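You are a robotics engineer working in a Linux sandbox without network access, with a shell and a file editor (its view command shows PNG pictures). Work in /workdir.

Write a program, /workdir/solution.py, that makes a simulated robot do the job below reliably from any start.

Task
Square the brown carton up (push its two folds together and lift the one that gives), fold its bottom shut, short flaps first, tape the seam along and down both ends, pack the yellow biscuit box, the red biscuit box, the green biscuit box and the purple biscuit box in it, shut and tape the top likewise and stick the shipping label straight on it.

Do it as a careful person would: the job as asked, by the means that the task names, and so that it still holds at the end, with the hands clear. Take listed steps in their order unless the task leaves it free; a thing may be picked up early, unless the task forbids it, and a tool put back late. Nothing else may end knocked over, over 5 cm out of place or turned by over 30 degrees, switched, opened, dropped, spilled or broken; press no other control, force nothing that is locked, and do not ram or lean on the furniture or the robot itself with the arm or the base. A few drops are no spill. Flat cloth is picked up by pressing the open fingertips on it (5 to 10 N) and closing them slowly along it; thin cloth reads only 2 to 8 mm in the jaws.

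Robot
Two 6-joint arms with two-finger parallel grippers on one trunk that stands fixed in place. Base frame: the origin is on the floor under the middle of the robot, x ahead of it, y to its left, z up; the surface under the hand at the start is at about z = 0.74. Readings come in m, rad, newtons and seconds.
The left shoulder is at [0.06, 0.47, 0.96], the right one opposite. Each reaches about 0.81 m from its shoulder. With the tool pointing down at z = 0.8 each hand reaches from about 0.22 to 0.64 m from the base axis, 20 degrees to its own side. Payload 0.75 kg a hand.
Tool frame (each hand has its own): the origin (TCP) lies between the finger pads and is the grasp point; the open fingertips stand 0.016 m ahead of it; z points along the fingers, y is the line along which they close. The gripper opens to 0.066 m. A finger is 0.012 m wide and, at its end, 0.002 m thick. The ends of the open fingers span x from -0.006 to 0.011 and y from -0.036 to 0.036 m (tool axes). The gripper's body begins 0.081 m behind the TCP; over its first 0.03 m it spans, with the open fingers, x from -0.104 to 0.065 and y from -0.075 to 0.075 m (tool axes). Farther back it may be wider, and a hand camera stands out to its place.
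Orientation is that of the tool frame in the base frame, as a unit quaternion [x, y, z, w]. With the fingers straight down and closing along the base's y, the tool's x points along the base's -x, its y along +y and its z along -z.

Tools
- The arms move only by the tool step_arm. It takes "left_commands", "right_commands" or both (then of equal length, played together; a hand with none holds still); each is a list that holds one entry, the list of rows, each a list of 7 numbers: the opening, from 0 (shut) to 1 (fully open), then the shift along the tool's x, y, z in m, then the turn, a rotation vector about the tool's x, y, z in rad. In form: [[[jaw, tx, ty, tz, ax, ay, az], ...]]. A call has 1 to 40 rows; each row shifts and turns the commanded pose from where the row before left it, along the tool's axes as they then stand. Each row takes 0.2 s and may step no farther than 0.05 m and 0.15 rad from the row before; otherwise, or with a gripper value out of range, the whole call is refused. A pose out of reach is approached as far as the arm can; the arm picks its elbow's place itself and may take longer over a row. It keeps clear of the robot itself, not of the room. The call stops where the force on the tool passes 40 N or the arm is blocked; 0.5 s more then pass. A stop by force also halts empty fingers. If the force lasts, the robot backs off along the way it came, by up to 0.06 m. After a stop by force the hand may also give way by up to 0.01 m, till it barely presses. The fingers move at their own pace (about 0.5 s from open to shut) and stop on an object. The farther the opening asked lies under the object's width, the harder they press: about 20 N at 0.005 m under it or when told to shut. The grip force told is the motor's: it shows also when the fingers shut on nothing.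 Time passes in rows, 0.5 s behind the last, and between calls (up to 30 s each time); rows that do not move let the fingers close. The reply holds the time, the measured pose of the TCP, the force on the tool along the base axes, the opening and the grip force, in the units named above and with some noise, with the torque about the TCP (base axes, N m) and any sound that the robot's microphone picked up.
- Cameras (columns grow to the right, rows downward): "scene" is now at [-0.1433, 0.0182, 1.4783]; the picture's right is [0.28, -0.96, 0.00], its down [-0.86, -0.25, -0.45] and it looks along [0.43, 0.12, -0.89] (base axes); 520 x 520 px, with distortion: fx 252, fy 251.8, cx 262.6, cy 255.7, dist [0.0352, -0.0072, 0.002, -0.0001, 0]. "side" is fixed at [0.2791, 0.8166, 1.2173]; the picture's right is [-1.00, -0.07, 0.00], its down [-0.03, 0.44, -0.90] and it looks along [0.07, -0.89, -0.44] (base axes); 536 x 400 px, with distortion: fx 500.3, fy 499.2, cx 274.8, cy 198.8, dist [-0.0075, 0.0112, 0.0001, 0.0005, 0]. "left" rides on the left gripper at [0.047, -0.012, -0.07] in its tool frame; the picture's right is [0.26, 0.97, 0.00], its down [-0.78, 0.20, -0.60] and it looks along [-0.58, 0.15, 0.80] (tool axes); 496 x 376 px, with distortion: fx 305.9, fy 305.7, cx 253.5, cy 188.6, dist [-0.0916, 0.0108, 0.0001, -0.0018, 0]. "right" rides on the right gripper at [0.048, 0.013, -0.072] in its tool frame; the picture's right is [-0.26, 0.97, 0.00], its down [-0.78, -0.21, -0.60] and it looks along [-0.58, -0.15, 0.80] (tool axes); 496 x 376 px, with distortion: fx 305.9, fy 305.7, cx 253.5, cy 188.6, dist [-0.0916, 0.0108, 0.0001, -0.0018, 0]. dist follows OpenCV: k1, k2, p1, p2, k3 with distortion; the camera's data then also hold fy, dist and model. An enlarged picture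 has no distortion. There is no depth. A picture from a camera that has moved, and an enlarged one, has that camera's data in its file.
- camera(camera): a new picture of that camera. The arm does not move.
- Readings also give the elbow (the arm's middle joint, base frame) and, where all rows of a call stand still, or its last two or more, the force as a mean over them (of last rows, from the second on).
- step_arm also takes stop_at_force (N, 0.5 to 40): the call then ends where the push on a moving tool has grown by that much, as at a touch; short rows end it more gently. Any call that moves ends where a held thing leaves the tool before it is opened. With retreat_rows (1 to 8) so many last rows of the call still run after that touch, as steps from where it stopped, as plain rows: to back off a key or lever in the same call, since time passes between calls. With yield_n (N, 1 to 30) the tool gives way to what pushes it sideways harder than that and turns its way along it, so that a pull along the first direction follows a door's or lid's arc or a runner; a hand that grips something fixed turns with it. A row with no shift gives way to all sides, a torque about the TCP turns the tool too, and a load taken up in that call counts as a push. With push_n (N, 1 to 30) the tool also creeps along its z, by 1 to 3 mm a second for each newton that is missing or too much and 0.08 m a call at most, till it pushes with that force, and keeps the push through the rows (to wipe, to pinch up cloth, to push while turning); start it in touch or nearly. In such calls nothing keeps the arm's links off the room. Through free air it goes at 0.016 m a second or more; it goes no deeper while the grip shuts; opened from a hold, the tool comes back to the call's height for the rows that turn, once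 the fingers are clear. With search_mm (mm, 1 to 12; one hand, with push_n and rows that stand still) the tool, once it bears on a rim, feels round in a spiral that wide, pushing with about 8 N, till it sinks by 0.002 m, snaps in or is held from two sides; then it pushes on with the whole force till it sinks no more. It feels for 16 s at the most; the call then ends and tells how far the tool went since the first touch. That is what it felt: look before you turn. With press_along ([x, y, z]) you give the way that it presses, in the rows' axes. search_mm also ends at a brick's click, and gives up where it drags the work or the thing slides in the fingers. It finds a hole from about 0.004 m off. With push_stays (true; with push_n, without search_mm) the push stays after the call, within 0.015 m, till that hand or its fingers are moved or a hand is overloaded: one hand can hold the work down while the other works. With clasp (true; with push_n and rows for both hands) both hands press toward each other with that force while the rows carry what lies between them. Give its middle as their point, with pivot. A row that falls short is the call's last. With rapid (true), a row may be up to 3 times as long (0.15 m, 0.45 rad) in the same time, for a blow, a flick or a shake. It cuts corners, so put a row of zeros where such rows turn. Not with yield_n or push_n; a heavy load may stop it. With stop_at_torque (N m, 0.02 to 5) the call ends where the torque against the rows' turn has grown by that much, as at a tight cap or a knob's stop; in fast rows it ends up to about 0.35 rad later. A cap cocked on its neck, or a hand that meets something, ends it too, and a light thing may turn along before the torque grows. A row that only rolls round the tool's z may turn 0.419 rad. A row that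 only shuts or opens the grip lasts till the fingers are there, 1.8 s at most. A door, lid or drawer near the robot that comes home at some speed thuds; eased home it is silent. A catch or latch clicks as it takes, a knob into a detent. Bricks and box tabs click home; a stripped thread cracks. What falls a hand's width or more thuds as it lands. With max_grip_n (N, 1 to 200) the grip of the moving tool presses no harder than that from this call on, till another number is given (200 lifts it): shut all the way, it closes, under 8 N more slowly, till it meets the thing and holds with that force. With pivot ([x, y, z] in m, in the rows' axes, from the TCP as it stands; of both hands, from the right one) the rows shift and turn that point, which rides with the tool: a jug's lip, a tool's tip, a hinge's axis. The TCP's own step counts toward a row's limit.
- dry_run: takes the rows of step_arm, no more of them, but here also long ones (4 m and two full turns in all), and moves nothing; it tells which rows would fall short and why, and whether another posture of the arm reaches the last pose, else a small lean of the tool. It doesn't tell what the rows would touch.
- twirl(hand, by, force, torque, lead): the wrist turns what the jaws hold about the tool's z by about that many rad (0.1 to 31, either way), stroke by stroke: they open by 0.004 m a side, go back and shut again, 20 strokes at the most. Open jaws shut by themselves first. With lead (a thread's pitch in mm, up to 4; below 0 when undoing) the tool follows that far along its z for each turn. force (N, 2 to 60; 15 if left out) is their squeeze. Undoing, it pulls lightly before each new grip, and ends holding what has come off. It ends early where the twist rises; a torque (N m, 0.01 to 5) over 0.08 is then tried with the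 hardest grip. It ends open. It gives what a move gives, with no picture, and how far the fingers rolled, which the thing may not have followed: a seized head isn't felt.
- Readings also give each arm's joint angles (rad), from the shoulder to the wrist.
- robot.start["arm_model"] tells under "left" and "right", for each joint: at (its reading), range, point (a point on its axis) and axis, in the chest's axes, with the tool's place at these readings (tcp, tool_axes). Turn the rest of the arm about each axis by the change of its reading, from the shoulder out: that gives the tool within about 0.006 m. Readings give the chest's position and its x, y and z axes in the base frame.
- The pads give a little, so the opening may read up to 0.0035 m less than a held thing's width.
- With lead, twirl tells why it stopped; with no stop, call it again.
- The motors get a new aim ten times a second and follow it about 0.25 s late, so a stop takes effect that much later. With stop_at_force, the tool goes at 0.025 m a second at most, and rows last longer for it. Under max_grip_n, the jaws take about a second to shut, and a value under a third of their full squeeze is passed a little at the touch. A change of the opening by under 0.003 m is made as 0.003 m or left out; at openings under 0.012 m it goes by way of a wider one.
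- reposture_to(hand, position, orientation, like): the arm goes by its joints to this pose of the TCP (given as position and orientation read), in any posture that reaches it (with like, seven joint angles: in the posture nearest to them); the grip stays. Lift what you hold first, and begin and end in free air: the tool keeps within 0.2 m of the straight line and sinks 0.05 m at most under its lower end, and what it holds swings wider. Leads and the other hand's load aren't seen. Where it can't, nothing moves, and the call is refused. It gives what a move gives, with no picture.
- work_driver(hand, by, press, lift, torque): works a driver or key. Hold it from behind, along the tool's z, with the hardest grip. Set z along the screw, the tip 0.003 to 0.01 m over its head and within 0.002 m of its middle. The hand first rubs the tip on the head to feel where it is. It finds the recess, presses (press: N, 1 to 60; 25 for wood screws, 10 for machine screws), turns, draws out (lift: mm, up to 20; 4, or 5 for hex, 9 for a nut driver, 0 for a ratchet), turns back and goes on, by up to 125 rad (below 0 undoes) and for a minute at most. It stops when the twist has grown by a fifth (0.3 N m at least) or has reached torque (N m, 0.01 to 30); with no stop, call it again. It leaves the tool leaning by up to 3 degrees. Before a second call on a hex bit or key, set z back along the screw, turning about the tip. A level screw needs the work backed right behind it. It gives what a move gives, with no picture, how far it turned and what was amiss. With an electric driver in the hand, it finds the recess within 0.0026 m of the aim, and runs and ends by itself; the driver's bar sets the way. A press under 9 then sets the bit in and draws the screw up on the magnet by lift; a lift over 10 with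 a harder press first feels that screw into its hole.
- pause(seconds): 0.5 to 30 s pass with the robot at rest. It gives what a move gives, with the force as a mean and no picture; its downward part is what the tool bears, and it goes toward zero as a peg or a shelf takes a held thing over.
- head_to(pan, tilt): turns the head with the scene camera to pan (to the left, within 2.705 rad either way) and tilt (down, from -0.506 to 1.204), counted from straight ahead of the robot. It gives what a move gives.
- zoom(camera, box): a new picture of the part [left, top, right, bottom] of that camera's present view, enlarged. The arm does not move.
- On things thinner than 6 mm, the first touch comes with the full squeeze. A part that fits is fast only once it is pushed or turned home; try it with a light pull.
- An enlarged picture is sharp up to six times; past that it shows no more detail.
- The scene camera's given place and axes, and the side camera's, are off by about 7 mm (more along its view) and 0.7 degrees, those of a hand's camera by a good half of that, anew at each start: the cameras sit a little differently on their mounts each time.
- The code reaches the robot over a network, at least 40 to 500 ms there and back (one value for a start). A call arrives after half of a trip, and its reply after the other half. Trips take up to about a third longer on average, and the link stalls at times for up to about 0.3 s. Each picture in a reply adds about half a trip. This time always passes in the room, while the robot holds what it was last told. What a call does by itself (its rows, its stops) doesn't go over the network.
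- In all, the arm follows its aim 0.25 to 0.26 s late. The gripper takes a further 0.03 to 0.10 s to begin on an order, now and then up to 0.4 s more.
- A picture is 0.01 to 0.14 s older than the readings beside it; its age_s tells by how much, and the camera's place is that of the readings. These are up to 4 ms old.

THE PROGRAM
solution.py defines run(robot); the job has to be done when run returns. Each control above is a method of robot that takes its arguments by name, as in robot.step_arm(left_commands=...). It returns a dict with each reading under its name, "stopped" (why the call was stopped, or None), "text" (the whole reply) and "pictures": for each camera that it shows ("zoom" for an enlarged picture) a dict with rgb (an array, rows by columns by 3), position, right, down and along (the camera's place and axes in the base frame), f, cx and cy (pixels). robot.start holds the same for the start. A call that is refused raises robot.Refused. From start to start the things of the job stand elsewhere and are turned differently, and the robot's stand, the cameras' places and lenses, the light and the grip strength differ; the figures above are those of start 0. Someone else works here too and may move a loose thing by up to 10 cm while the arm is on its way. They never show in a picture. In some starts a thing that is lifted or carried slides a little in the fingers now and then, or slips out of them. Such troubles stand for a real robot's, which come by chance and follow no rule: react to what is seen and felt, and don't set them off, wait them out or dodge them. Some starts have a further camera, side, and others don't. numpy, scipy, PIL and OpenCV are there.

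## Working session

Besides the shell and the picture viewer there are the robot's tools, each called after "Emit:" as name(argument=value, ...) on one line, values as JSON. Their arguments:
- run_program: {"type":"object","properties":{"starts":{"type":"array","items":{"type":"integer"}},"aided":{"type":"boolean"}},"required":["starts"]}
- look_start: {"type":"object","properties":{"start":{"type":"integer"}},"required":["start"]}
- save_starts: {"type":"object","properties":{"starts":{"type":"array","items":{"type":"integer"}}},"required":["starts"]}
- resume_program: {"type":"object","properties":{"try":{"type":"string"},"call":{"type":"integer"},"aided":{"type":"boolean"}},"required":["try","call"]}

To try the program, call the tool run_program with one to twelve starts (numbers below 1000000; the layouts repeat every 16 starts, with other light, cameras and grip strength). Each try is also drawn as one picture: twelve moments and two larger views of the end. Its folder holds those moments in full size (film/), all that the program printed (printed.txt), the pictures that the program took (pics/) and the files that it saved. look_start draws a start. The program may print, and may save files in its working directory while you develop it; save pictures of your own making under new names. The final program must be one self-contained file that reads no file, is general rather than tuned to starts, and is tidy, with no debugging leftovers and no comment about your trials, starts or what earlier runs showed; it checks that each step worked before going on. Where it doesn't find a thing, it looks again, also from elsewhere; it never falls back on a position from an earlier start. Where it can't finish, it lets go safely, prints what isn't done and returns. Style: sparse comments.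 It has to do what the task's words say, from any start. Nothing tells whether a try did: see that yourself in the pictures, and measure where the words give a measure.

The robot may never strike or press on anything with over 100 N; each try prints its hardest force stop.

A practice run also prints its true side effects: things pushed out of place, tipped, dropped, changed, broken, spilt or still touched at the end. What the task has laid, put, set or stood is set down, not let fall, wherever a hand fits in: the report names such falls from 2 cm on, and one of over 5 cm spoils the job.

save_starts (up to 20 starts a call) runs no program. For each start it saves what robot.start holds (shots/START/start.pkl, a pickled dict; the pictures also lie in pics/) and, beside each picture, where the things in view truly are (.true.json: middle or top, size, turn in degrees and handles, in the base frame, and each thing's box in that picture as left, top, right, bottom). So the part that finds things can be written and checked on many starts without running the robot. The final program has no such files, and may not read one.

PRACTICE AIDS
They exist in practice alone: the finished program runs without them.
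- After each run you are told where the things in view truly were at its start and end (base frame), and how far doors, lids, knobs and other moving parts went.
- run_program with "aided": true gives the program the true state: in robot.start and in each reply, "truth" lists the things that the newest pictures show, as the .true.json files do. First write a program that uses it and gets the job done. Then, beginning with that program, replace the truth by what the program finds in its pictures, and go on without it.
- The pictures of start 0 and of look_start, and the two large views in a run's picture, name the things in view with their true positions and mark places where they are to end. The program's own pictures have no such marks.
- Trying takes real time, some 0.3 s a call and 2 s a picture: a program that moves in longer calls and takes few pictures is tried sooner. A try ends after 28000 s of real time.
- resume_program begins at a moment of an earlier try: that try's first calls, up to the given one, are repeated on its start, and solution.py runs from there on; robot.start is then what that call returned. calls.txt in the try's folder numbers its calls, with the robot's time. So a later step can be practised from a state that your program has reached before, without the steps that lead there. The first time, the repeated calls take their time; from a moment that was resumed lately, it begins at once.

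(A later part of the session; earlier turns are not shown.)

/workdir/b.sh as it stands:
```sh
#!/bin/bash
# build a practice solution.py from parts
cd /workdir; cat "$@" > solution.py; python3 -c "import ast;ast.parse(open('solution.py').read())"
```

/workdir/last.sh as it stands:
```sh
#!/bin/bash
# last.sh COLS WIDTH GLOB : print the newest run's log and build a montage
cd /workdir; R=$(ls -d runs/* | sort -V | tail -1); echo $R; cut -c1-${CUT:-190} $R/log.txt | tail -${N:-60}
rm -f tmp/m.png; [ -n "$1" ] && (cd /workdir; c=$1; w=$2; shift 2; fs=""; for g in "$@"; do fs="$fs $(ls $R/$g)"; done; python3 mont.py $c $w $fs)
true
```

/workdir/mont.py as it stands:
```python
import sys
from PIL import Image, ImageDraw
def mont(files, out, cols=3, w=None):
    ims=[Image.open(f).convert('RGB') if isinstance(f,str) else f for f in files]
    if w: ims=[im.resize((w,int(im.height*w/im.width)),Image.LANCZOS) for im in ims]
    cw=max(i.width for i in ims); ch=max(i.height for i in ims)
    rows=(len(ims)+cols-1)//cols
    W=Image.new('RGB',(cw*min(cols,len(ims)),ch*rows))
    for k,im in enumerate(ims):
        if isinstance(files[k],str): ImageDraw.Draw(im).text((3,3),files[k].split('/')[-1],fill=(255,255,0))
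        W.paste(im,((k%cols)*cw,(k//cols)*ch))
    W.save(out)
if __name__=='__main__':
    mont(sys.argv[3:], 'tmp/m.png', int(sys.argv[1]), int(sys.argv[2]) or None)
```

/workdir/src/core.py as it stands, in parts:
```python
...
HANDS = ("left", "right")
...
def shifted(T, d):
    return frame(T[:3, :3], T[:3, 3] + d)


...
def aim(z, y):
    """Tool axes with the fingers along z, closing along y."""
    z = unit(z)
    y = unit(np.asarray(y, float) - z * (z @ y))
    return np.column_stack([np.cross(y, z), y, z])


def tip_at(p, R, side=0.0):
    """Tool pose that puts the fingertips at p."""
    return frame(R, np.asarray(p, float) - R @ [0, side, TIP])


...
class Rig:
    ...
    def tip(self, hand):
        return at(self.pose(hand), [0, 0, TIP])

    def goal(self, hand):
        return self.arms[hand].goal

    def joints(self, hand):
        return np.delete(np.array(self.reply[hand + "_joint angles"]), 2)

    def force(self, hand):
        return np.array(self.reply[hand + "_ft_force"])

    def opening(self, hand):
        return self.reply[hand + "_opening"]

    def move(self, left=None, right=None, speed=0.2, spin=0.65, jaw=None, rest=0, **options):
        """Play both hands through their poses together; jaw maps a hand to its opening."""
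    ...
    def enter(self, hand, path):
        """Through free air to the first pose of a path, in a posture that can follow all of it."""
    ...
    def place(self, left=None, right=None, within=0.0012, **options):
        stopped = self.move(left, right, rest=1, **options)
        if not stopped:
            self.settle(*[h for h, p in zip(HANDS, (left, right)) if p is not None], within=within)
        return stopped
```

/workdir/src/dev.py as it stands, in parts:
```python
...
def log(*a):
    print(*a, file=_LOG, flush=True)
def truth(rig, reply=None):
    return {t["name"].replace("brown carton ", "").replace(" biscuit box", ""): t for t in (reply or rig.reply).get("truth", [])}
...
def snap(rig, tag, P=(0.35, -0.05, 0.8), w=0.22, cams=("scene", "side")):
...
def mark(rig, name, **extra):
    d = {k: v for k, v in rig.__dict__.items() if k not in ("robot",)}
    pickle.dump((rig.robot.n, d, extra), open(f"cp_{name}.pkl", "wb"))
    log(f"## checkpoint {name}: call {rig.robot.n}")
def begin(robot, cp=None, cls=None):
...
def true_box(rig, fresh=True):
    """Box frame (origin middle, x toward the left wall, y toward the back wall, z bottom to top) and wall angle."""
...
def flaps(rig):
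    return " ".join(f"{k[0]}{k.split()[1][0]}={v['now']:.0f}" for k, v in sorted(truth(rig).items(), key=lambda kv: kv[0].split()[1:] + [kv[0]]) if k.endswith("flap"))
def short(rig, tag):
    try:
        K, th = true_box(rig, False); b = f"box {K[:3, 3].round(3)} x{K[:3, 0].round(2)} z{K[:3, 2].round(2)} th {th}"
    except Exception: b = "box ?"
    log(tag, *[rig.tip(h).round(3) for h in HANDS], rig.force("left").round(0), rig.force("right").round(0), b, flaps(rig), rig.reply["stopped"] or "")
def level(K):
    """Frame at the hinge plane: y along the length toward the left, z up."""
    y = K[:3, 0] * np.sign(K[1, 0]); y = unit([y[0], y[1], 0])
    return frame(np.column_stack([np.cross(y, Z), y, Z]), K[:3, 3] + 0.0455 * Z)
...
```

```bash
cd /workdir && CUT=260 N=40 ./last.sh
```

```text
runs/028_start3
0 [0.331 0.071 0.945] [ 0.334 -0.134  0.944] [ 6. -5.  1.] [0. 0. 0.] box [ 0.316 -0.033  0.854] x[-0.05  1.    0.  ] z[-0.  0. -1.] th 86.5 bb=-0 fb=1 lb=-0 rb=-0 lt=1 rt=-0 
20 [0.319 0.191 1.024] [ 0.259 -0.037  0.956] [ 4. -5.  1.] [-6. -8. -1.] box [ 0.334 -0.031  0.854] x[-0.2   0.98 -0.  ] z[-0. -0. -1.] th 78.4 bb=-0 fb=1 lb=-0 rb=-0 ft=0 lt=1 
40 [0.319 0.192 1.024] [ 0.278 -0.034  0.948] [ 5. -5.  1.] [-5. -8. -1.] box [ 0.356 -0.028  0.854] x[-0.21  0.98  0.  ] z[-0.  0. -1.] th 77.2 bb=-0 fb=2 lb=-0 rb=-0 ft=-0 lt=1 
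60 [0.319 0.192 1.024] [ 0.291 -0.033  0.933] [ 5. -5.  1.] [-7. -7.  1.] box [ 0.374 -0.025  0.854] x[-0.2   0.98  0.  ] z[-0. -0. -1.] th 77.0 bb=-0 fb=2 lb=-0 rb=-0 ft=-0 lt=1 
0 [0.319 0.192 1.024] [ 0.242 -0.038  0.956] [ 5. -5.  2.] [ 5. 10. -0.] box [ 0.375 -0.025  0.854] x[-0.2   0.98 -0.  ] z[-0. -0. -1.] th 77.0 bb=-0 fb=2 lb=-0 rb=-0 ft=-0 lt=1 
60 [0.319 0.192 1.025] [ 0.292 -0.034  0.934] [ 4. -5.  2.] [-5. -7. -0.] box [ 0.375 -0.025  0.854] x[-0.2   0.98 -0.  ] z[-0. -0. -1.] th 77.0 bb=-0 fb=2 lb=-0 rb=-0 ft=-0 lt=1 
0 [0.319 0.193 1.026] [ 0.242 -0.038  0.957] [ 1. -2.  1.] [ 5.  8. -0.] box [ 0.376 -0.025  0.854] x[-0.19  0.98  0.  ] z[-0.  0. -1.] th 77.0 bb=-0 fb=2 lb=-0 rb=-0 ft=-0 lt=1 
30 [0.319 0.193 1.026] [ 0.391 -0.101  0.94 ] [ 1. -2. -0.] [-7. -8. -1.] box [0.374 0.    0.854] x[-0.21  0.98  0.  ] z[-0.  0. -1.] th 77.0 bb=-0 fb=2 lb=-0 rb=1 bt=1 rt=-0 
60 [0.319 0.193 1.026] [ 0.386 -0.081  0.922] [ 2. -1. -0.] [-5. -6.  0.] box [0.372 0.02  0.854] x[-0.22  0.98  0.  ] z[-0.  0. -1.] th 76.8 bb=-0 fb=2 lb=-0 rb=2 bt=1 rt=-0 
```

```bash
cd /workdir
cat > src/exp.py <<'EOF'
def go(robot):
    rig, e = begin(robot, "024_start3/cp_stood.pkl")
    K, th = true_box(rig); short(rig, "0")
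    C = level(K)
    rig.move(*[tip_at(rig.tip(h) + [-0.01, 0, 0.05], aim(-Z, Y)) for h in HANDS])
    rig.move(jaw={"left": 0, "right": 0})
    def sf(s, a, r=0.05):
        return C @ tip_at([0, s * (0.1015 - r * np.sin(np.radians(a))), -0.0035 + r * np.cos(np.radians(a))], aim([0, -s * 0.45, -1], Y))
    def look(tag): true_box(rig); short(rig, tag)
    rig.move([shifted(sf(1, -30), 0.05 * Z), sf(1, -30)], [shifted(sf(-1, -30), 0.05 * Z), sf(-1, -30)])
    A = np.linspace(-20, 143, 16)
    rig.move([sf(1, a) for a in A], [sf(-1, a) for a in A], speed=0.08, rest=1); look("over")
    rig.robot.pause(seconds=25); look("waited")
    A = np.linspace(130, 50, 5)
    rig.move([sf(1, a) for a in A], [sf(-1, a) for a in A], speed=0.1)
    C = level(true_box(rig)[0]); short(rig, "rel")
    wedge = lambda d: C @ tip_at([0.025, 0, -d], aim(-Z, Y))
    def lf(a, r=0.052):
        return C @ tip_at([-(0.0685 + 0.005 * np.cos(np.radians(a)) - r * np.sin(np.radians(a))), -0.02, 0.003 + r * np.cos(np.radians(a))], aim([0.5, 0.5, -0.7], [-1, 1, 0]))
    rig.move(shifted(rig.goal("left"), [0, 0, 0.06]), shifted(rig.goal("right"), [0, -0.05, 0.08]))
    rig.move(wedge(-0.08), [shifted(lf(-30), [0, -0.02, 0.06])], jaw={"left": 1.0})
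    rig.place(wedge(-0.04), lf(-30)); look("above")
    mark(rig, "above", C=C)
    for d in (-0.01, 0.005, 0.018):
        rig.move(wedge(d), speed=0.04, rest=1); look(f"wedge {d} o={rig.opening('left')}")
    snap(rig, "wedge", P=(0.31, -0.03, 0.9))
    mark(rig, "wedge", C=C)
    for a0, a1 in ((-20, 10), (20, 30), (40, 50), (55, 60)):
        rig.move(right=[lf(a) for a in np.linspace(a0, a1, 3)], speed=0.05, rest=1); look(a1)
    snap(rig, "front", P=(0.31, -0.03, 0.9))
    mark(rig, "front", C=C)
EOF
./b.sh src/core.py src/dev.py src/exp.py
```

```text
(no output)
```

Emit:
resume_program(try="runs/024_start3", call=71, aided=true)

```text
start 3: the program ran to its end; ended at 126 s after 11 calls; force stops 0; side effects: none; picture: runs/029_start3/film.png
truly, at the start (base frame, m): brown carton middle [0.33, 0.002, 0.742], turned -90.0 degrees; yellow biscuit box middle [0.529, 0.051, 0.756], turned -179.0 degrees; brown carton inside top [0.29, 0.002, 0.811], turned -90.0 degrees; red biscuit box middle [0.515, -0.021, 0.756], turned -1.0 degrees; green biscuit box middle [0.515, -0.105, 0.756], turned 1.0 degrees; purple biscuit box middle [0.541, -0.204, 0.756], turned 139.0 degrees; shipping label middle [0.433, 0.2, 0.815], turned -90.0 degrees; brown carton back wall middle [0.33, -0.132, 0.75], turned to 178.0 degrees (shut 90.0, open 0.0); brown carton right wall middle [0.33, -0.165, 0.744], turned to 2.0 degrees (shut 90.0, open 0.0); brown carton back bottom flap middle [0.25, -0.132, 0.75], turned to 0.0 degrees (shut 90.0, open 0.0); brown carton back top flap middle [0.41, -0.132, 0.75], turned to 0.0 degrees (shut 90.0, open 0.0); brown carton right bottom flap middle [0.254, -0.165, 0.744], turned to -0.0 degrees (shut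 90.0, open 0.0); brown carton right top flap middle [0.406, -0.165, 0.744], turned to -0.0 degrees (shut 90.0, open 0.0); brown carton left bottom flap middle [0.254, 0.035, 0.748], turned to 0.0 degrees (shut 90.0, open 0.0); brown carton front bottom flap middle [0.25, 0.002, 0.742], turned to 0.0 degrees (shut 90.0, open 0.0); red tape gun middle [0.383, -0.327, 0.769], turned 0.0 degrees
truly, at the end (base frame, m): brown carton middle [0.248, -0.035, 0.854], turned -87.0 degrees; yellow biscuit box middle [0.529, 0.051, 0.756], turned -179.0 degrees; brown carton inside top [0.317, -0.031, 0.894], turned -87.0 degrees; red biscuit box middle [0.515, -0.021, 0.756], turned -1.0 degrees; green biscuit box middle [0.515, -0.105, 0.756], turned 1.0 degrees; purple biscuit box middle [0.541, -0.204, 0.756], turned 139.0 degrees; shipping label middle [0.433, 0.2, 0.815], turned -90.0 degrees; brown carton left bottom flap middle [0.312, 0.034, 0.904], turned to 77.0 degrees (shut 90.0, open 0.0); brown carton front bottom flap middle [0.247, -0.035, 0.934], turned to -1.4 degrees (shut 90.0, open 0.0); brown carton back bottom flap middle [0.387, -0.034, 0.934], turned to -1.5 degrees (shut 90.0, open 0.0); brown carton right bottom flap middle [0.323, -0.103, 0.903], turned to 78.4 degrees (shut 90.0, open 0.0); brown carton left wall middle [0.312, 0.067, 0.854], turned to 87.3 degrees (shut 90.0, open 0.0); brown carton right wall middle [0.323, -0.136, 0.854], turned to 87.3 degrees (shut 90.0, open 0.0); brown carton back wall middle [0.387, -0.034, 0.854], turned to 92.7 degrees (shut 90.0, open 0.0); brown carton left top flap middle [0.312, 0.066, 0.778], turned to 1.3 degrees (shut 90.0, open 0.0); brown carton right top flap middle [0.323, -0.136, 0.778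], turned to -0.0 degrees (shut 90.0, open 0.0)
truly, parts that move: brown carton back wall turns from 90 (shut) to 0 (open) degrees: 178 at the start, 92.7 to 178 on the way, 92.7 at the end; brown carton right wall turns from 90 (shut) to 0 (open) degrees: 2 at the start, 2 to 87.3 on the way, 87.3 at the end; brown carton back bottom flap turns from 90 (shut) to 0 (open) degrees: 0 at the start, -1.5 to 0 on the way, -1.5 at the end; brown carton back top flap turns from 90 (shut) to 0 (open) degrees: 0 at the start, 0 to 0 on the way, 0 at the end; brown carton right bottom flap turns from 90 (shut) to 0 (open) degrees: -0 at the start, -0.3 to 130.7 on the way, 78.4 at the end; brown carton right top flap turns from 90 (shut) to 0 (open) degrees: -0 at the start, -0 to -0 on the way, -0 at the end; brown carton left bottom flap turns from 90 (shut) to 0 (open) degrees: 0 at the start, -0.3 to 128.5 on the way, 77 at the end; brown carton front bottom flap turns from 90 (shut) to 0 (open) degrees: 0 at the start, -1.4 to 0.9 on the way, -1.4 at the end
```

```bash
cd /workdir && CUT=260 N=40 ./last.sh 4 400 's*side.png' 's*scene.png'
```

```text
runs/029_start3
0 [0.331 0.071 0.945] [ 0.334 -0.134  0.944] [ 6. -5.  1.] [0. 0. 0.] box [ 0.316 -0.033  0.854] x[-0.05  1.    0.  ] z[-0.  0. -1.] th 86.5 bb=-0 fb=1 lb=-0 rb=-0 lt=1 rt=-0 
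over [0.31  0.03  0.864] [ 0.318 -0.094  0.868] [  5. -12.   1.] [ 4.  8. 11.] box [ 0.317 -0.034  0.854] x[-0.05  1.   -0.  ] z[ 0. -0. -1.] th 87.1 bb=-2 fb=-1 lb=128 rb=131 lt=1 rt=-0 
waited [0.31  0.03  0.864] [ 0.318 -0.094  0.868] [  5. -12.   1.] [ 4.  8. 11.] box [ 0.316 -0.034  0.854] x[-0.06  1.    0.  ] z[-0.  0. -1.] th 87.1 bb=-2 fb=-1 lb=128 rb=131 lt=1 rt=-0 
rel [0.311 0.03  0.927] [ 0.317 -0.098  0.929] [ 4. -7. -2.] [-0.  1. -6.] box [ 0.317 -0.035  0.854] x[-0.05  1.    0.  ] z[-0.  0. -1.] th 87.3 bb=-2 fb=-1 lb=77 rb=78 lt=1 rt=-0 
FAILED the left hand cannot reach [ 0.34 -0.03  1.  ] [396, 419, 252] rig.move(wedge(-0.08), [shifted(lf(-30), [0, -0.02, 0.06])], jaw={"left": 1.0})ls: cannot access 'runs/029_start3/s*side.png': No such file or directory
ls: cannot access 'runs/029_start3/s*scene.png': No such file or directory
Traceback (most recent call last):
  File "/workdir/mont.py", line 14, in <module>
    mont(sys.argv[3:], 'tmp/m.png', int(sys.argv[1]), int(sys.argv[2]) or None)
    ~~~~^^^^^^^^^^^^^^^^^^^^^^^^^^^^^^^^^^^^^^^^^^^^^^^^^^^^^^^^^^^^^^^^^^^^^^^
  File "/workdir/mont.py", line 6, in mont
    cw=max(i.width for i in ims); ch=max(i.height for i in ims)
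ValueError: max() iterable argument is empty
```

View /workdir/tmp/m.png

```text
The path /workdir/tmp/m.png does not exist. Please provide a valid path.
```

```bash
cd /workdir
cat > last.sh <<'EOF'
#!/bin/bash
# last.sh COLS WIDTH GLOB : print the newest run's log and build a montage
cd /workdir; R=$(ls -d runs/* | sort -V | tail -1); echo $R; cut -c1-${CUT:-230} $R/log.txt | tail -${N:-60}
python3 -c "from PIL import Image; Image.new('RGB',(8,8)).save('/workdir/tmp/m.png')"
[ -n "$1" ] && (c=$1; w=$2; shift 2; fs=""; for g in "$@"; do fs="$fs $(ls $R/$g 2>/dev/null)"; done; python3 mont.py $c $w $fs 2>/dev/null)
true
EOF
cat > src/exp.py <<'EOF'
def go(robot):
    rig, e = begin(robot, "026_start3/cp_short.pkl")
    K, th = true_box(rig); short(rig, "0")
    C = level(K)
    def sf(s, a, r=0.05):
        return C @ tip_at([0, s * (0.1015 - r * np.sin(np.radians(a))), -0.0035 + r * np.cos(np.radians(a))], aim([0, -s * 0.25, -1], Y))
    def look(tag): true_box(rig); log(tag, rig.reply["time_s"], flaps(rig), rig.force("left"), rig.force("right"), rig.tip("left"), rig.tip("right"))
    def arc(*A): rig.move([sf(1, a) for a in A], [sf(-1, a) for a in A], speed=0.1, rest=1)
    for n in (1, 2, 4):
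        arc(55, 80, 100, 120, 140); look("over")
        for i in range(n): rig.robot.pause(seconds=30)
        arc(120, 100, 80, 55); look("rel")
    rig.robot.pause(seconds=30); look("later")
    mark(rig, "crept")
    for top in (150, 160):
        arc(55, 80, 100, 120, 140, top); look("over"); arc(140, 120, 100, 80, 55); look("rel")
EOF
./b.sh src/core.py src/dev.py src/exp.py
```

```text
(no output)
```

Emit:
resume_program(try="runs/026_start3", call=99, aided=true)

```text
start 3: the program ran to its end; ended at 408 s after 30 calls; force stops 0; side effects: none; picture: runs/030_start3/film.png
truly, at the start (base frame, m): brown carton middle [0.33, 0.002, 0.742], turned -90.0 degrees; yellow biscuit box middle [0.529, 0.051, 0.756], turned -179.0 degrees; brown carton inside top [0.29, 0.002, 0.811], turned -90.0 degrees; red biscuit box middle [0.515, -0.021, 0.756], turned -1.0 degrees; green biscuit box middle [0.515, -0.105, 0.756], turned 1.0 degrees; purple biscuit box middle [0.541, -0.204, 0.756], turned 139.0 degrees; shipping label middle [0.433, 0.2, 0.815], turned -90.0 degrees; brown carton back wall middle [0.33, -0.132, 0.75], turned to 178.0 degrees (shut 90.0, open 0.0); brown carton right wall middle [0.33, -0.165, 0.744], turned to 2.0 degrees (shut 90.0, open 0.0); brown carton back bottom flap middle [0.25, -0.132, 0.75], turned to 0.0 degrees (shut 90.0, open 0.0); brown carton back top flap middle [0.41, -0.132, 0.75], turned to 0.0 degrees (shut 90.0, open 0.0); brown carton right bottom flap middle [0.254, -0.165, 0.744], turned to -0.0 degrees (shut 90.0, open 0.0); brown carton right top flap middle [0.406, -0.165, 0.744], turned to -0.0 degrees (shut 90.0, open 0.0); brown carton left bottom flap middle [0.254,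 0.035, 0.748], turned to 0.0 degrees (shut 90.0, open 0.0); brown carton front bottom flap middle [0.25, 0.002, 0.742], turned to 0.0 degrees (shut 90.0, open 0.0); red tape gun middle [0.383, -0.327, 0.769], turned 0.0 degrees
truly, at the end (base frame, m): brown carton middle [0.245, -0.042, 0.854], turned -84.0 degrees; yellow biscuit box middle [0.529, 0.051, 0.756], turned -179.0 degrees; brown carton inside top [0.314, -0.035, 0.894], turned -84.0 degrees; red biscuit box middle [0.515, -0.021, 0.756], turned -1.0 degrees; green biscuit box middle [0.515, -0.105, 0.756], turned 1.0 degrees; purple biscuit box middle [0.541, -0.204, 0.756], turned 139.0 degrees; shipping label middle [0.433, 0.2, 0.815], turned -90.0 degrees; brown carton right bottom flap middle [0.322, -0.104, 0.898], turned to 85.8 degrees (shut 90.0, open 0.0); brown carton left bottom flap middle [0.306, 0.03, 0.9], turned to 82.6 degrees (shut 90.0, open 0.0); brown carton right wall middle [0.324, -0.138, 0.854], turned to 88.2 degrees (shut 90.0, open 0.0); brown carton left wall middle [0.304, 0.064, 0.854], turned to 88.2 degrees (shut 90.0, open 0.0); brown carton front bottom flap middle [0.244, -0.042, 0.934], turned to -1.2 degrees (shut 90.0, open 0.0); brown carton back bottom flap middle [0.384, -0.032, 0.934], turned to -1.2 degrees (shut 90.0, open 0.0); brown carton back wall middle [0.383, -0.032, 0.854], turned to 91.8 degrees (shut 90.0, open 0.0); brown carton right top flap middle [0.324, -0.139, 0.778], turned to -0.0 degrees (shut 90.0, open 0.0); brown carton left top flap middle [0.304, 0.064, 0.778], turned to 1.0 degrees (shut 90.0, open 0.0)
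truly, parts that move: brown carton back wall turns from 90 (shut) to 0 (open) degrees: 178 at the start, 91.6 to 178 on the way, 91.8 at the end; brown carton right wall turns from 90 (shut) to 0 (open) degrees: 2 at the start, 2 to 88.4 on the way, 88.2 at the end; brown carton back bottom flap turns from 90 (shut) to 0 (open) degrees: 0 at the start, -1.5 to 0 on the way, -1.2 at the end; brown carton back top flap turns from 90 (shut) to 0 (open) degrees: 0 at the start, 0 to 0 on the way, 0 at the end; brown carton right bottom flap turns from 90 (shut) to 0 (open) degrees: -0 at the start, -0 to 141.8 on the way, 85.8 at the end; brown carton right top flap turns from 90 (shut) to 0 (open) degrees: -0 at the start, -0 to -0 on the way, -0 at the end; brown carton left bottom flap turns from 90 (shut) to 0 (open) degrees: 0 at the start, 0 to 139.3 on the way, 82.6 at the end; brown carton front bottom flap turns from 90 (shut) to 0 (open) degrees: 0 at the start, -1.5 to 0 on the way, -1.2 at the end
```

```bash
cd /workdir; ./last.sh
```

```text
runs/030_start3
0 [0.313 0.078 1.02 ] [ 0.315 -0.141  1.023] [-1. -1. -4.] [ 1.  1. -5.] box [ 0.317 -0.035  0.854] x[-0.06  1.    0.  ] z[ 0.  0. -1.] th 87.2 bb=-2 fb=-2 lb=70 rb=71 lt=1 rt=-0 
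over 143.7 bb=-2 fb=-2 lb=132 rb=139 lt=1 rt=-0 [  5.1 -10.   -0.2] [1.1 5.5 3.2] [0.3106 0.0303 0.8612] [ 0.3168 -0.1006  0.8633]
rel 176.3 bb=-1 fb=-1 lb=80 rb=86 lt=1 rt=-0 [ 3.4 -6.3 -2.6] [-0.4  0.8 -5. ] [0.3114 0.0275 0.9205] [ 0.3182 -0.097   0.9255]
over 178.4 bb=-1 fb=-1 lb=134 rb=141 lt=1 rt=-0 [  5.1 -10.8   0.1] [2.8 5.2 3.1] [0.3112 0.0314 0.8608] [ 0.3172 -0.1009  0.8617]
rel 241.6 bb=-1 fb=-1 lb=81 rb=91 lt=1 rt=-0 [ 1.8 -3.5 -3.5] [-1.   0.3 -4.1] [0.3114 0.0281 0.9213] [ 0.3182 -0.0966  0.9248]
over 243.7 bb=-1 fb=-1 lb=134 rb=139 lt=1 rt=-0 [  4.8 -10.9  -1. ] [1.9 5.2 2.5] [0.3115 0.03   0.8605] [ 0.3178 -0.1008  0.8631]
rel 368.0 bb=-1 fb=-1 lb=81 rb=93 lt=1 rt=-0 [ 1.2 -3.9 -3.5] [ 0.5  0.9 -5. ] [0.3113 0.028  0.9204] [ 0.3176 -0.0959  0.9245]
later 368.0 bb=-1 fb=-1 lb=81 rb=93 lt=1 rt=-0 [ 1.2 -3.9 -3.5] [ 0.5  0.9 -5. ] [0.3113 0.028  0.9204] [ 0.3176 -0.0959  0.9245]
## checkpoint crept: call 121
over 401.1 bb=-1 fb=-1 lb=139 rb=141 lt=1 rt=-0 [  4.8 -12.9  -0.1] [ 4.3 11.5  1.7] [0.3083 0.0348 0.8592] [ 0.3172 -0.1023  0.8611]
rel 403.3 bb=-1 fb=-1 lb=82 rb=86 lt=1 rt=-0 [-0.7 -1.1 -4.2] [-1.2  1.1 -4.4] [0.3107 0.0294 0.9191] [ 0.3165 -0.0965  0.9256]
over 405.6 bb=-1 fb=-1 lb=139 rb=141 lt=1 rt=-0 [  6.5 -17.1   1.6] [ 6.4 17.9  1.3] [0.307  0.0347 0.8603] [ 0.3154 -0.1023  0.861 ]
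rel 407.8 bb=-1 fb=-1 lb=83 rb=86 lt=1 rt=-0 [ 3.1 -5.2 -2.4] [-1.1  0.9 -5.2] [0.3116 0.0275 0.9218] [ 0.3173 -0.0951  0.9251]
```

```bash
cd /workdir
cat > src/exp.py <<'EOF'
def go(robot):
    rig, e = begin(robot, "030_start3/cp_crept.pkl")
    K, th = true_box(rig); short(rig, "0")
    C = level(K)
    def lf(s, a, r=0.052):
        R = aim([-0.15 * s + 0.15, -s * 0.7, -1], Y)
        return C @ tip_at([s * (0.0685 + 0.005 * np.cos(np.radians(a)) - r * np.sin(np.radians(a))), s * 0.012, 0.003 + r * np.cos(np.radians(a))], R)
    def look(tag): true_box(rig); short(rig, tag)
    rig.move(shifted(rig.goal("left"), [0, 0.02, 0.08]), shifted(rig.goal("right"), [0, -0.02, 0.08]))
    rig.move(shifted(lf(1, -25), [0, 0.02, 0.045]), shifted(lf(-1, -25), [0, -0.02, 0.045]))
    rig.move(lf(1, -25), lf(-1, -25))
    for a0, a1 in ((-15, 10), (15, 25), (30, 40), (45, 60), (70, 90)):
        A = np.linspace(a0, a1, 3)
        rig.move([lf(1, a) for a in A], [lf(-1, a) for a in A], speed=0.06, rest=1); look(a1)
        if a1 == 60 and truth(rig)["front bottom flap"]["now"] < 35: return
    snap(rig, "long", P=(0.31, -0.03, 0.87))
    mark(rig, "held", C=C)
    A = np.linspace(80, 20, 5)
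    rig.move([lf(1, a) for a in A], [lf(-1, a) for a in A], speed=0.1)
    rig.move(shifted(rig.goal("left"), [0, 0.12, 0.06]), shifted(rig.goal("right"), [0, -0.12, 0.06]), rest=1); look("rel")
    snap(rig, "longrel", P=(0.31, -0.03, 0.87))
    mark(rig, "long")
EOF
./b.sh src/core.py src/dev.py src/exp.py
```

```text
(no output)
```

Emit:
resume_program(try="runs/030_start3", call=121, aided=true)

```text
start 3: the program ran to its end; ended at 409 s after 12 calls; force stops 0; side effects: parcel front bottom is still touched; picture: runs/031_start3/film.png
truly, at the start (base frame, m): brown carton middle [0.33, 0.002, 0.742], turned -90.0 degrees; yellow biscuit box middle [0.529, 0.051, 0.756], turned -179.0 degrees; brown carton inside top [0.29, 0.002, 0.811], turned -90.0 degrees; red biscuit box middle [0.515, -0.021, 0.756], turned -1.0 degrees; green biscuit box middle [0.515, -0.105, 0.756], turned 1.0 degrees; purple biscuit box middle [0.541, -0.204, 0.756], turned 139.0 degrees; shipping label middle [0.433, 0.2, 0.815], turned -90.0 degrees; brown carton back wall middle [0.33, -0.132, 0.75], turned to 178.0 degrees (shut 90.0, open 0.0); brown carton right wall middle [0.33, -0.165, 0.744], turned to 2.0 degrees (shut 90.0, open 0.0); brown carton back bottom flap middle [0.25, -0.132, 0.75], turned to 0.0 degrees (shut 90.0, open 0.0); brown carton back top flap middle [0.41, -0.132, 0.75], turned to 0.0 degrees (shut 90.0, open 0.0); brown carton right bottom flap middle [0.254, -0.165, 0.744], turned to -0.0 degrees (shut 90.0, open 0.0); brown carton right top flap middle [0.406, -0.165, 0.744], turned to -0.0 degrees (shut 90.0, open 0.0); brown carton left bottom flap middle [0.254, 0.035, 0.748], turned to 0.0 degrees (shut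 90.0, open 0.0); brown carton front bottom flap middle [0.25, 0.002, 0.742], turned to 0.0 degrees (shut 90.0, open 0.0); red tape gun middle [0.383, -0.327, 0.769], turned 0.0 degrees
truly, at the end (base frame, m): brown carton middle [0.278, -0.062, 0.854], turned -68.0 degrees; yellow biscuit box middle [0.529, 0.051, 0.756], turned -179.0 degrees; brown carton inside top [0.343, -0.036, 0.893], turned -68.0 degrees; red biscuit box middle [0.515, -0.021, 0.756], turned -1.0 degrees; green biscuit box middle [0.515, -0.105, 0.756], turned 1.0 degrees; purple biscuit box middle [0.541, -0.204, 0.756], turned 139.0 degrees; shipping label middle [0.433, 0.2, 0.815], turned -90.0 degrees; brown carton front bottom flap middle [0.282, -0.06, 0.934], turned to 6.0 degrees (shut 90.0, open 0.0); brown carton back bottom flap middle [0.388, -0.024, 0.925], turned to 41.4 degrees (shut 90.0, open 0.0); brown carton left bottom flap middle [0.318, 0.024, 0.9], turned to 82.9 degrees (shut 90.0, open 0.0); brown carton back wall middle [0.409, -0.016, 0.853], turned to 92.4 degrees (shut 90.0, open 0.0); brown carton right bottom flap middle [0.37, -0.101, 0.896], turned to 88.2 degrees (shut 90.0, open 0.0); brown carton left wall middle [0.306, 0.056, 0.854], turned to 87.5 degrees (shut 90.0, open 0.0); brown carton right wall middle [0.381, -0.134, 0.854], turned to 87.5 degrees (shut 90.0, open 0.0); brown carton front top flap middle [0.277, -0.062, 0.774], turned to -0.8 degrees (shut 90.0, open 0.0); brown carton back top flap middle [0.404, -0.018, 0.774], turned to 9.1 degrees (shut 90.0, open 0.0)
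truly, parts that move: brown carton back wall turns from 90 (shut) to 0 (open) degrees: 178 at the start, 91.2 to 178 on the way, 92.4 at the end; brown carton right wall turns from 90 (shut) to 0 (open) degrees: 2 at the start, 2 to 88.8 on the way, 87.5 at the end; brown carton back bottom flap turns from 90 (shut) to 0 (open) degrees: 0 at the start, -1.5 to 41.4 on the way, 41.4 at the end; brown carton back top flap turns from 90 (shut) to 0 (open) degrees: 0 at the start, 0 to 9.1 on the way, 9.1 at the end; brown carton right bottom flap turns from 90 (shut) to 0 (open) degrees: -0 at the start, -0 to 141.8 on the way, 88.2 at the end; brown carton right top flap turns from 90 (shut) to 0 (open) degrees: -0 at the start, -0 to -0 on the way, -0 at the end; brown carton left bottom flap turns from 90 (shut) to 0 (open) degrees: 0 at the start, 0 to 134 on the way, 82.9 at the end; brown carton front bottom flap turns from 90 (shut) to 0 (open) degrees: 0 at the start, -1.5 to 13.2 on the way, 6 at the end
```

```bash
cd /workdir; ./last.sh 4 400 's*side.png' 's*scene.png'
```

```text
runs/031_start3
0 [0.311 0.028 0.92 ] [ 0.318 -0.096  0.924] [ 1. -4. -4.] [ 0.  1. -5.] box [ 0.317 -0.038  0.854] x[-0.07  1.    0.  ] z[-0.  0. -1.] th 87.1 bb=-1 fb=-1 lb=81 rb=93 lt=1 rt=-0 
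10 [ 0.391 -0.013  0.95 ] [ 0.248 -0.054  0.954] [11. -8. -0.] [-6. -8. -0.] box [ 0.318 -0.035  0.854] x[-0.11  0.99  0.  ] z[-0.  0. -1.] th 87.7 bb=6 fb=5 lb=81 rb=86 bt=1 ft=1 
25 [ 0.386 -0.011  0.948] [ 0.254 -0.05   0.95 ] [12. -7. -0.] [-9. -8.  0.] box [ 0.322 -0.042  0.854] x[-0.29  0.96  0.  ] z[-0. -0. -1.] th 88.2 bb=10 fb=8 lb=81 rb=86 bt=1 ft=0 
40 [ 0.383 -0.008  0.945] [ 0.258 -0.047  0.943] [14. -5.  2.] [-12.  -9.   2.] box [ 0.325 -0.042  0.854] x[-0.3   0.95 -0.  ] z[-0. -0. -1.] th 88.8 bb=15 fb=13 lb=81 rb=86 bt=2 ft=0 
60 [ 0.375 -0.007  0.94 ] [ 0.268 -0.045  0.926] [13. -4.  6.] [-14.  -9.   2.] box [ 0.343 -0.039  0.853] x[-0.37  0.93 -0.  ] z[-0. -0. -1.] th 87.6 bb=41 fb=6 lb=83 rb=88 bt=9 ft=-1 
```

View /workdir/tmp/m.png

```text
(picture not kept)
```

```bash
cd /workdir
cat > src/exp.py <<'EOF'
def go(robot):
    rig, e = begin(robot, "026_start3/cp_short.pkl")
    K, th = true_box(rig); short(rig, "0")
    C = level(K)
    def look(tag): true_box(rig); short(rig, tag)
    wedge = lambda d: C @ tip_at([0.025, 0, -d], aim(-Z, Y))
    def lf(a, r=0.052):
        return C @ tip_at([-(0.0685 + 0.005 * np.cos(np.radians(a)) - r * np.sin(np.radians(a))), 0.0, 0.003 + r * np.cos(np.radians(a))], aim([0.6, -0.45, -0.65], [1, 1, 0]))
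    rig.enter("left", [shifted(lf(-30), [0, 0.03, 0.06]), lf(-30), lf(90)]); log(rig.joints("left"))
    rig.move(right=wedge(-0.08), jaw={"right": 1.0})
    rig.place(lf(-30), wedge(-0.04)); look("above")
    mark(rig, "above", C=C)
    for d in (-0.01, 0.005, 0.018):
        rig.move(right=wedge(d), speed=0.04, rest=1); look(f"wedge {d} o={rig.opening('right')}")
    snap(rig, "wedge", P=(0.31, -0.03, 0.9))
    mark(rig, "wedge", C=C)
    for a0, a1 in ((-20, 10), (20, 30), (40, 50), (55, 60)):
        rig.move(left=[lf(a) for a in np.linspace(a0, a1, 3)], speed=0.05, rest=1); look(a1)
    snap(rig, "front", P=(0.31, -0.03, 0.9))
    mark(rig, "front", C=C)
EOF
./b.sh src/core.py src/dev.py src/exp.py
```

```text
(no output)
```

Emit:
resume_program(try="runs/026_start3", call=99, aided=true)

```text
start 3: the program ran to its end; ended at 161 s after 26 calls; force stops 0; side effects: parcel front bottom is still touched; parcel left bottom is still touched; parcel right bottom is still touched; picture: runs/032_start3/film.png
truly, at the start (base frame, m): brown carton middle [0.33, 0.002, 0.742], turned -90.0 degrees; yellow biscuit box middle [0.529, 0.051, 0.756], turned -179.0 degrees; brown carton inside top [0.29, 0.002, 0.811], turned -90.0 degrees; red biscuit box middle [0.515, -0.021, 0.756], turned -1.0 degrees; green biscuit box middle [0.515, -0.105, 0.756], turned 1.0 degrees; purple biscuit box middle [0.541, -0.204, 0.756], turned 139.0 degrees; shipping label middle [0.433, 0.2, 0.815], turned -90.0 degrees; brown carton back wall middle [0.33, -0.132, 0.75], turned to 178.0 degrees (shut 90.0, open 0.0); brown carton right wall middle [0.33, -0.165, 0.744], turned to 2.0 degrees (shut 90.0, open 0.0); brown carton back bottom flap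 middle [0.25, -0.132, 0.75], turned to 0.0 degrees (shut 90.0, open 0.0); brown carton back top flap middle [0.41, -0.132, 0.75], turned to 0.0 degrees (shut 90.0, open 0.0); brown carton right bottom flap middle [0.254, -0.165, 0.744], turned to -0.0 degrees (shut 90.0, open 0.0); brown carton right top flap middle [0.406, -0.165, 0.744], turned to -0.0 degrees (shut 90.0, open 0.0); brown carton left bottom flap middle [0.254, 0.035, 0.748], turned to 0.0 degrees (shut 90.0, open 0.0); brown carton front bottom flap middle [0.25, 0.002, 0.742], turned to 0.0 degrees (shut 90.0, open 0.0); red tape gun middle [0.383, -0.327, 0.769], turned 0.0 degrees
truly, at the end (base frame, m): brown carton middle [0.263, -0.043, 0.882], turned -88.0 degrees; yellow biscuit box middle [0.529, 0.051, 0.756], turned -179.0 degrees; brown carton inside top [0.34, -0.04, 0.905], turned -88.0 degrees; red biscuit box middle [0.515, -0.021, 0.756], turned -1.0 degrees; green biscuit box middle [0.515, -0.105, 0.756], turned 1.0 degrees; purple biscuit box middle [0.541, -0.204, 0.756], turned 139.0 degrees; shipping label middle [0.433, 0.2, 0.815], turned -90.0 degrees; brown carton front bottom flap middle [0.283, -0.043, 0.96], turned to 2.8 degrees (shut 90.0, open 0.0); brown carton back wall middle [0.399, -0.042, 0.851], turned to 91.8 degrees (shut 90.0, open 0.0); brown carton right bottom flap middle [0.341, -0.112, 0.894], turned to 112.3 degrees (shut 90.0, open 0.0); brown carton left bottom flap middle [0.334, 0.027, 0.897], turned to 108.5 degrees (shut 90.0, open 0.0); brown carton back bottom flap middle [0.417, -0.041, 0.929], turned to -1.4 degrees (shut 90.0, open 0.0); brown carton right wall middle [0.336, -0.144, 0.867], turned to 88.2 degrees (shut 90.0, open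 0.0); brown carton left wall middle [0.327, 0.059, 0.867], turned to 88.2 degrees (shut 90.0, open 0.0); brown carton back top flap middle [0.38, -0.042, 0.773], turned to 1.3 degrees (shut 90.0, open 0.0); brown carton front top flap middle [0.246, -0.044, 0.804], turned to 0.4 degrees (shut 90.0, open 0.0)
truly, parts that move: brown carton back wall turns from 90 (shut) to 0 (open) degrees: 178 at the start, 91.8 to 178 on the way, 91.8 at the end; brown carton right wall turns from 90 (shut) to 0 (open) degrees: 2 at the start, 2 to 88.2 on the way, 88.2 at the end; brown carton back bottom flap turns from 90 (shut) to 0 (open) degrees: 0 at the start, -1.5 to 0 on the way, -1.4 at the end; brown carton back top flap turns from 90 (shut) to 0 (open) degrees: 0 at the start, 0 to 1.3 on the way, 1.3 at the end; brown carton right bottom flap turns from 90 (shut) to 0 (open) degrees: -0 at the start, -0 to 112.3 on the way, 112.3 at the end; brown carton right top flap turns from 90 (shut) to 0 (open) degrees: -0 at the start, -0 to -0 on the way, -0 at the end; brown carton left bottom flap turns from 90 (shut) to 0 (open) degrees: 0 at the start, 0 to 108.5 on the way, 108.5 at the end; brown carton front bottom flap turns from 90 (shut) to 0 (open) degrees: 0 at the start, -1.5 to 5.3 on the way, 2.8 at the end
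```

```bash
cd /workdir; ./last.sh 4 400 's*side.png' 's*scene.png'
```

```text
runs/032_start3
0 [0.313 0.078 1.02 ] [ 0.315 -0.141  1.023] [-1. -1. -4.] [ 1.  1. -5.] box [ 0.317 -0.035  0.854] x[-0.06  1.    0.  ] z[ 0.  0. -1.] th 87.2 bb=-2 fb=-2 lb=70 rb=71 lt=1 rt=-0 
[ 1.524  0.162  1.744 -0.916  0.883  1.323]
above [ 0.219 -0.04   0.945] [ 0.34  -0.034  0.939] [-1. -9. -2.] [ 8. 14.  2.] box [ 0.317 -0.035  0.854] x[-0.06  1.    0.  ] z[-0.  0. -1.] th 87.2 bb=-2 fb=-2 lb=70 rb=71 bt=0 ft=1 
## checkpoint above: call 107
wedge -0.01 o=0.0636 [ 0.219 -0.04   0.946] [ 0.341 -0.033  0.913] [ 0. -7. -3.] [1. 2. 7.] box [ 0.317 -0.035  0.854] x[-0.06  1.   -0.  ] z[-0. -0. -1.] th 86.9 bb=-2 fb=-2 lb=73 rb=76 bt=1 ft=1 
wedge 0.005 o=0.0589 [ 0.219 -0.04   0.946] [ 0.342 -0.032  0.901] [-0. -8. -2.] [0. 0. 8.] box [ 0.318 -0.035  0.854] x[-0.06  1.    0.  ] z[-0.  0. -1.] th 87.2 bb=-2 fb=-2 lb=82 rb=86 bt=1 ft=0 
wedge 0.018 o=0.064 [ 0.22  -0.04   0.946] [ 0.342 -0.034  0.882] [-1. -7. -3.] [1. 1. 2.] box [ 0.318 -0.038  0.861] x[-0.09  0.99 -0.08] z[ 0.   -0.08 -1.  ] th 88.1 bb=-2 fb=-2 lb=103 rb=111 bt=1 ft=0 
## checkpoint wedge: call 115
10 [ 0.25  -0.042  0.954] [ 0.344 -0.035  0.881] [-2.  4. -1.] [-2. -3.  3.] box [ 0.319 -0.039  0.861] x[-0.09  0.99 -0.06] z[-0.01 -0.06 -1.  ] th 88.1 bb=-2 fb=2 lb=104 rb=111 bt=1 ft=0 
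30 [ 0.264 -0.043  0.952] [ 0.348 -0.038  0.88 ] [-4.  2.  2.] [-1. -3.  2.] box [ 0.321 -0.04   0.862] x[-0.05  1.   -0.  ] z[-0.14 -0.01 -0.99] th 87.0 bb=-2 fb=5 lb=107 rb=109 bt=1 ft=0 
50 [ 0.268 -0.046  0.94 ] [ 0.351 -0.04   0.88 ] [-5. -2.  6.] [-0. -4.  1.] box [ 0.326 -0.042  0.865] x[-0.05  1.   -0.  ] z[-0.18 -0.01 -0.98] th 87.9 bb=-2 fb=5 lb=108 rb=111 bt=1 ft=0 
60 [ 0.273 -0.046  0.933] [ 0.353 -0.041  0.88 ] [-6. -2.  6.] [ 1. -4.  0.] box [ 0.331 -0.043  0.867] x[-0.04  1.   -0.  ] z[-0.22 -0.01 -0.98] th 88.2 bb=-1 fb=3 lb=108 rb=112 bt=1 ft=0 
## checkpoint front: call 125
```

View /workdir/tmp/m.png

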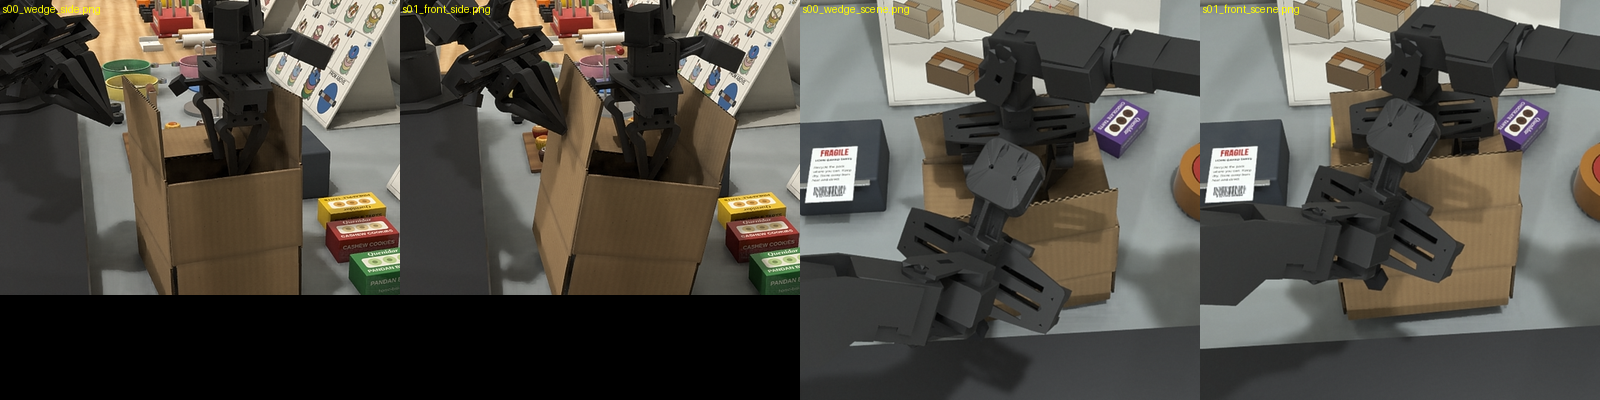

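```bash
cd /workdir
cat > src/exp.py <<'EOF'
def go(robot):
    rig, e = begin(robot, "026_start3/cp_short.pkl")
    K, th = true_box(rig); short(rig, "0")
    C = level(K)
    def look(tag): true_box(rig); short(rig, tag)
    def sf(s, a, r=0.05):
        return C @ tip_at([0, s * (0.1015 - r * np.sin(np.radians(a))), -0.0035 + r * np.cos(np.radians(a))], aim([0, -s * 0.22, -1], Y))
    def arc(*A): rig.move([sf(1, a) for a in A], [sf(-1, a) for a in A], speed=0.1, rest=1)
    arc(55, 80, 100, 120, 140, 146); look("over")
    rig.robot.pause(seconds=30); rig.robot.pause(seconds=20)
    arc(120, 100, 80, 55); look("rel"); C = level(true_box(rig)[0])
    def lf(s, x, z):
        return C @ tip_at([s * x, -s * 0.004, z], aim([-0.25 * s + 0.15, -s * 0.8, -1], Y))
    rig.move(shifted(rig.goal("left"), [0, 0.02, 0.08]), shifted(rig.goal("right"), [0, -0.02, 0.08]))
    rig.move(lf(1, 0.095, 0.09), lf(-1, 0.095, 0.09))
    rig.move(lf(1, 0.09, 0.048), lf(-1, 0.09, 0.048))
    mark(rig, "ready", C=C)
    for x, z in ((0.06, 0.048), (0.045, 0.046), (0.03, 0.042), (0.018, 0.036), (0.016, 0.02), (0.018, 0.0)):
        rig.move(lf(1, x, z), lf(-1, x, z), speed=0.05, rest=1); look(x)
        if z == 0.036 and min(truth(rig)[k + " bottom flap"]["now"] for k in ("front", "back")) < 25: return snap(rig, "long", P=(0.31, -0.03, 0.87))
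    snap(rig, "long", P=(0.31, -0.03, 0.87))
    mark(rig, "held", C=C)
    rig.move([lf(1, 0.03, 0.04), lf(1, 0.05, 0.07)], [lf(-1, 0.03, 0.04), lf(-1, 0.05, 0.07)], speed=0.1)
    rig.move(shifted(rig.goal("left"), [0, 0.12, 0.05]), shifted(rig.goal("right"), [0, -0.12, 0.05]), rest=1); look("rel")
    snap(rig, "longrel", P=(0.31, -0.03, 0.87))
    mark(rig, "long")
EOF
./b.sh src/core.py src/dev.py src/exp.py
```

```text
(no output)
```

Emit:
resume_program(try="runs/026_start3", call=99, aided=true)

```text
start 3: the program ran to its end; ended at 208 s after 21 calls; force stops 0; side effects: parcel front bottom is still touched; picture: runs/033_start3/film.png
truly, at the start (base frame, m): brown carton middle [0.33, 0.002, 0.742], turned -90.0 degrees; yellow biscuit box middle [0.529, 0.051, 0.756], turned -179.0 degrees; brown carton inside top [0.29, 0.002, 0.811], turned -90.0 degrees; red biscuit box middle [0.515, -0.021, 0.756], turned -1.0 degrees; green biscuit box middle [0.515, -0.105, 0.756], turned 1.0 degrees; purple biscuit box middle [0.541, -0.204, 0.756], turned 139.0 degrees; shipping label middle [0.433, 0.2, 0.815], turned -90.0 degrees; brown carton back wall middle [0.33, -0.132, 0.75], turned to 178.0 degrees (shut 90.0, open 0.0); brown carton right wall middle [0.33, -0.165, 0.744], turned to 2.0 degrees (shut 90.0, open 0.0); brown carton back bottom flap middle [0.25, -0.132, 0.75], turned to 0.0 degrees (shut 90.0, open 0.0); brown carton back top flap middle [0.41, -0.132, 0.75], turned to 0.0 degrees (shut 90.0, open 0.0); brown carton right bottom flap middle [0.254, -0.165, 0.744], turned to -0.0 degrees (shut 90.0, open 0.0); brown carton right top flap middle [0.406, -0.165, 0.744], turned to -0.0 degrees (shut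 90.0, open 0.0); brown carton left bottom flap middle [0.254, 0.035, 0.748], turned to 0.0 degrees (shut 90.0, open 0.0); brown carton front bottom flap middle [0.25, 0.002, 0.742], turned to 0.0 degrees (shut 90.0, open 0.0); red tape gun middle [0.383, -0.327, 0.769], turned 0.0 degrees
truly, at the end (base frame, m): brown carton middle [0.304, -0.037, 0.854], turned -80.0 degrees; yellow biscuit box middle [0.529, 0.051, 0.756], turned -179.0 degrees; brown carton inside top [0.372, -0.025, 0.894], turned -80.0 degrees; red biscuit box middle [0.515, -0.021, 0.756], turned -1.0 degrees; green biscuit box middle [0.515, -0.105, 0.756], turned 1.0 degrees; purple biscuit box middle [0.541, -0.204, 0.756], turned 139.0 degrees; shipping label middle [0.433, 0.2, 0.815], turned -90.0 degrees; brown carton front bottom flap middle [0.304, -0.037, 0.934], turned to 0.7 degrees (shut 90.0, open 0.0); brown carton left bottom flap middle [0.359, 0.039, 0.899], turned to 84.3 degrees (shut 90.0, open 0.0); brown carton right bottom flap middle [0.385, -0.094, 0.898], turned to 86.6 degrees (shut 90.0, open 0.0); brown carton back bottom flap middle [0.432, -0.019, 0.933], turned to 14.9 degrees (shut 90.0, open 0.0); brown carton left wall middle [0.354, 0.073, 0.854], turned to 87.6 degrees (shut 90.0, open 0.0); brown carton back wall middle [0.441, -0.018, 0.854], turned to 92.4 degrees (shut 90.0, open 0.0); brown carton right wall middle [0.39, -0.128, 0.854], turned to 87.6 degrees (shut 90.0, open 0.0); brown carton front top flap middle [0.303, -0.037, 0.774], turned to -0.3 degrees (shut 90.0, open 0.0); brown carton left top flap middle [0.354, 0.072, 0.778], turned to 1.2 degrees (shut 90.0, open 0.0)
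truly, parts that move: brown carton back wall turns from 90 (shut) to 0 (open) degrees: 178 at the start, 91.3 to 178 on the way, 92.4 at the end; brown carton right wall turns from 90 (shut) to 0 (open) degrees: 2 at the start, 2 to 88.7 on the way, 87.6 at the end; brown carton back bottom flap turns from 90 (shut) to 0 (open) degrees: 0 at the start, -1.5 to 40.5 on the way, 14.9 at the end; brown carton back top flap turns from 90 (shut) to 0 (open) degrees: 0 at the start, 0 to 2.6 on the way, 1.8 at the end; brown carton right bottom flap turns from 90 (shut) to 0 (open) degrees: -0 at the start, -0 to 143 on the way, 86.6 at the end; brown carton right top flap turns from 90 (shut) to 0 (open) degrees: -0 at the start, -0 to -0 on the way, -0 at the end; brown carton left bottom flap turns from 90 (shut) to 0 (open) degrees: 0 at the start, 0 to 139.7 on the way, 84.3 at the end; brown carton front bottom flap turns from 90 (shut) to 0 (open) degrees: 0 at the start, -1.5 to 10.6 on the way, 0.7 at the end
```

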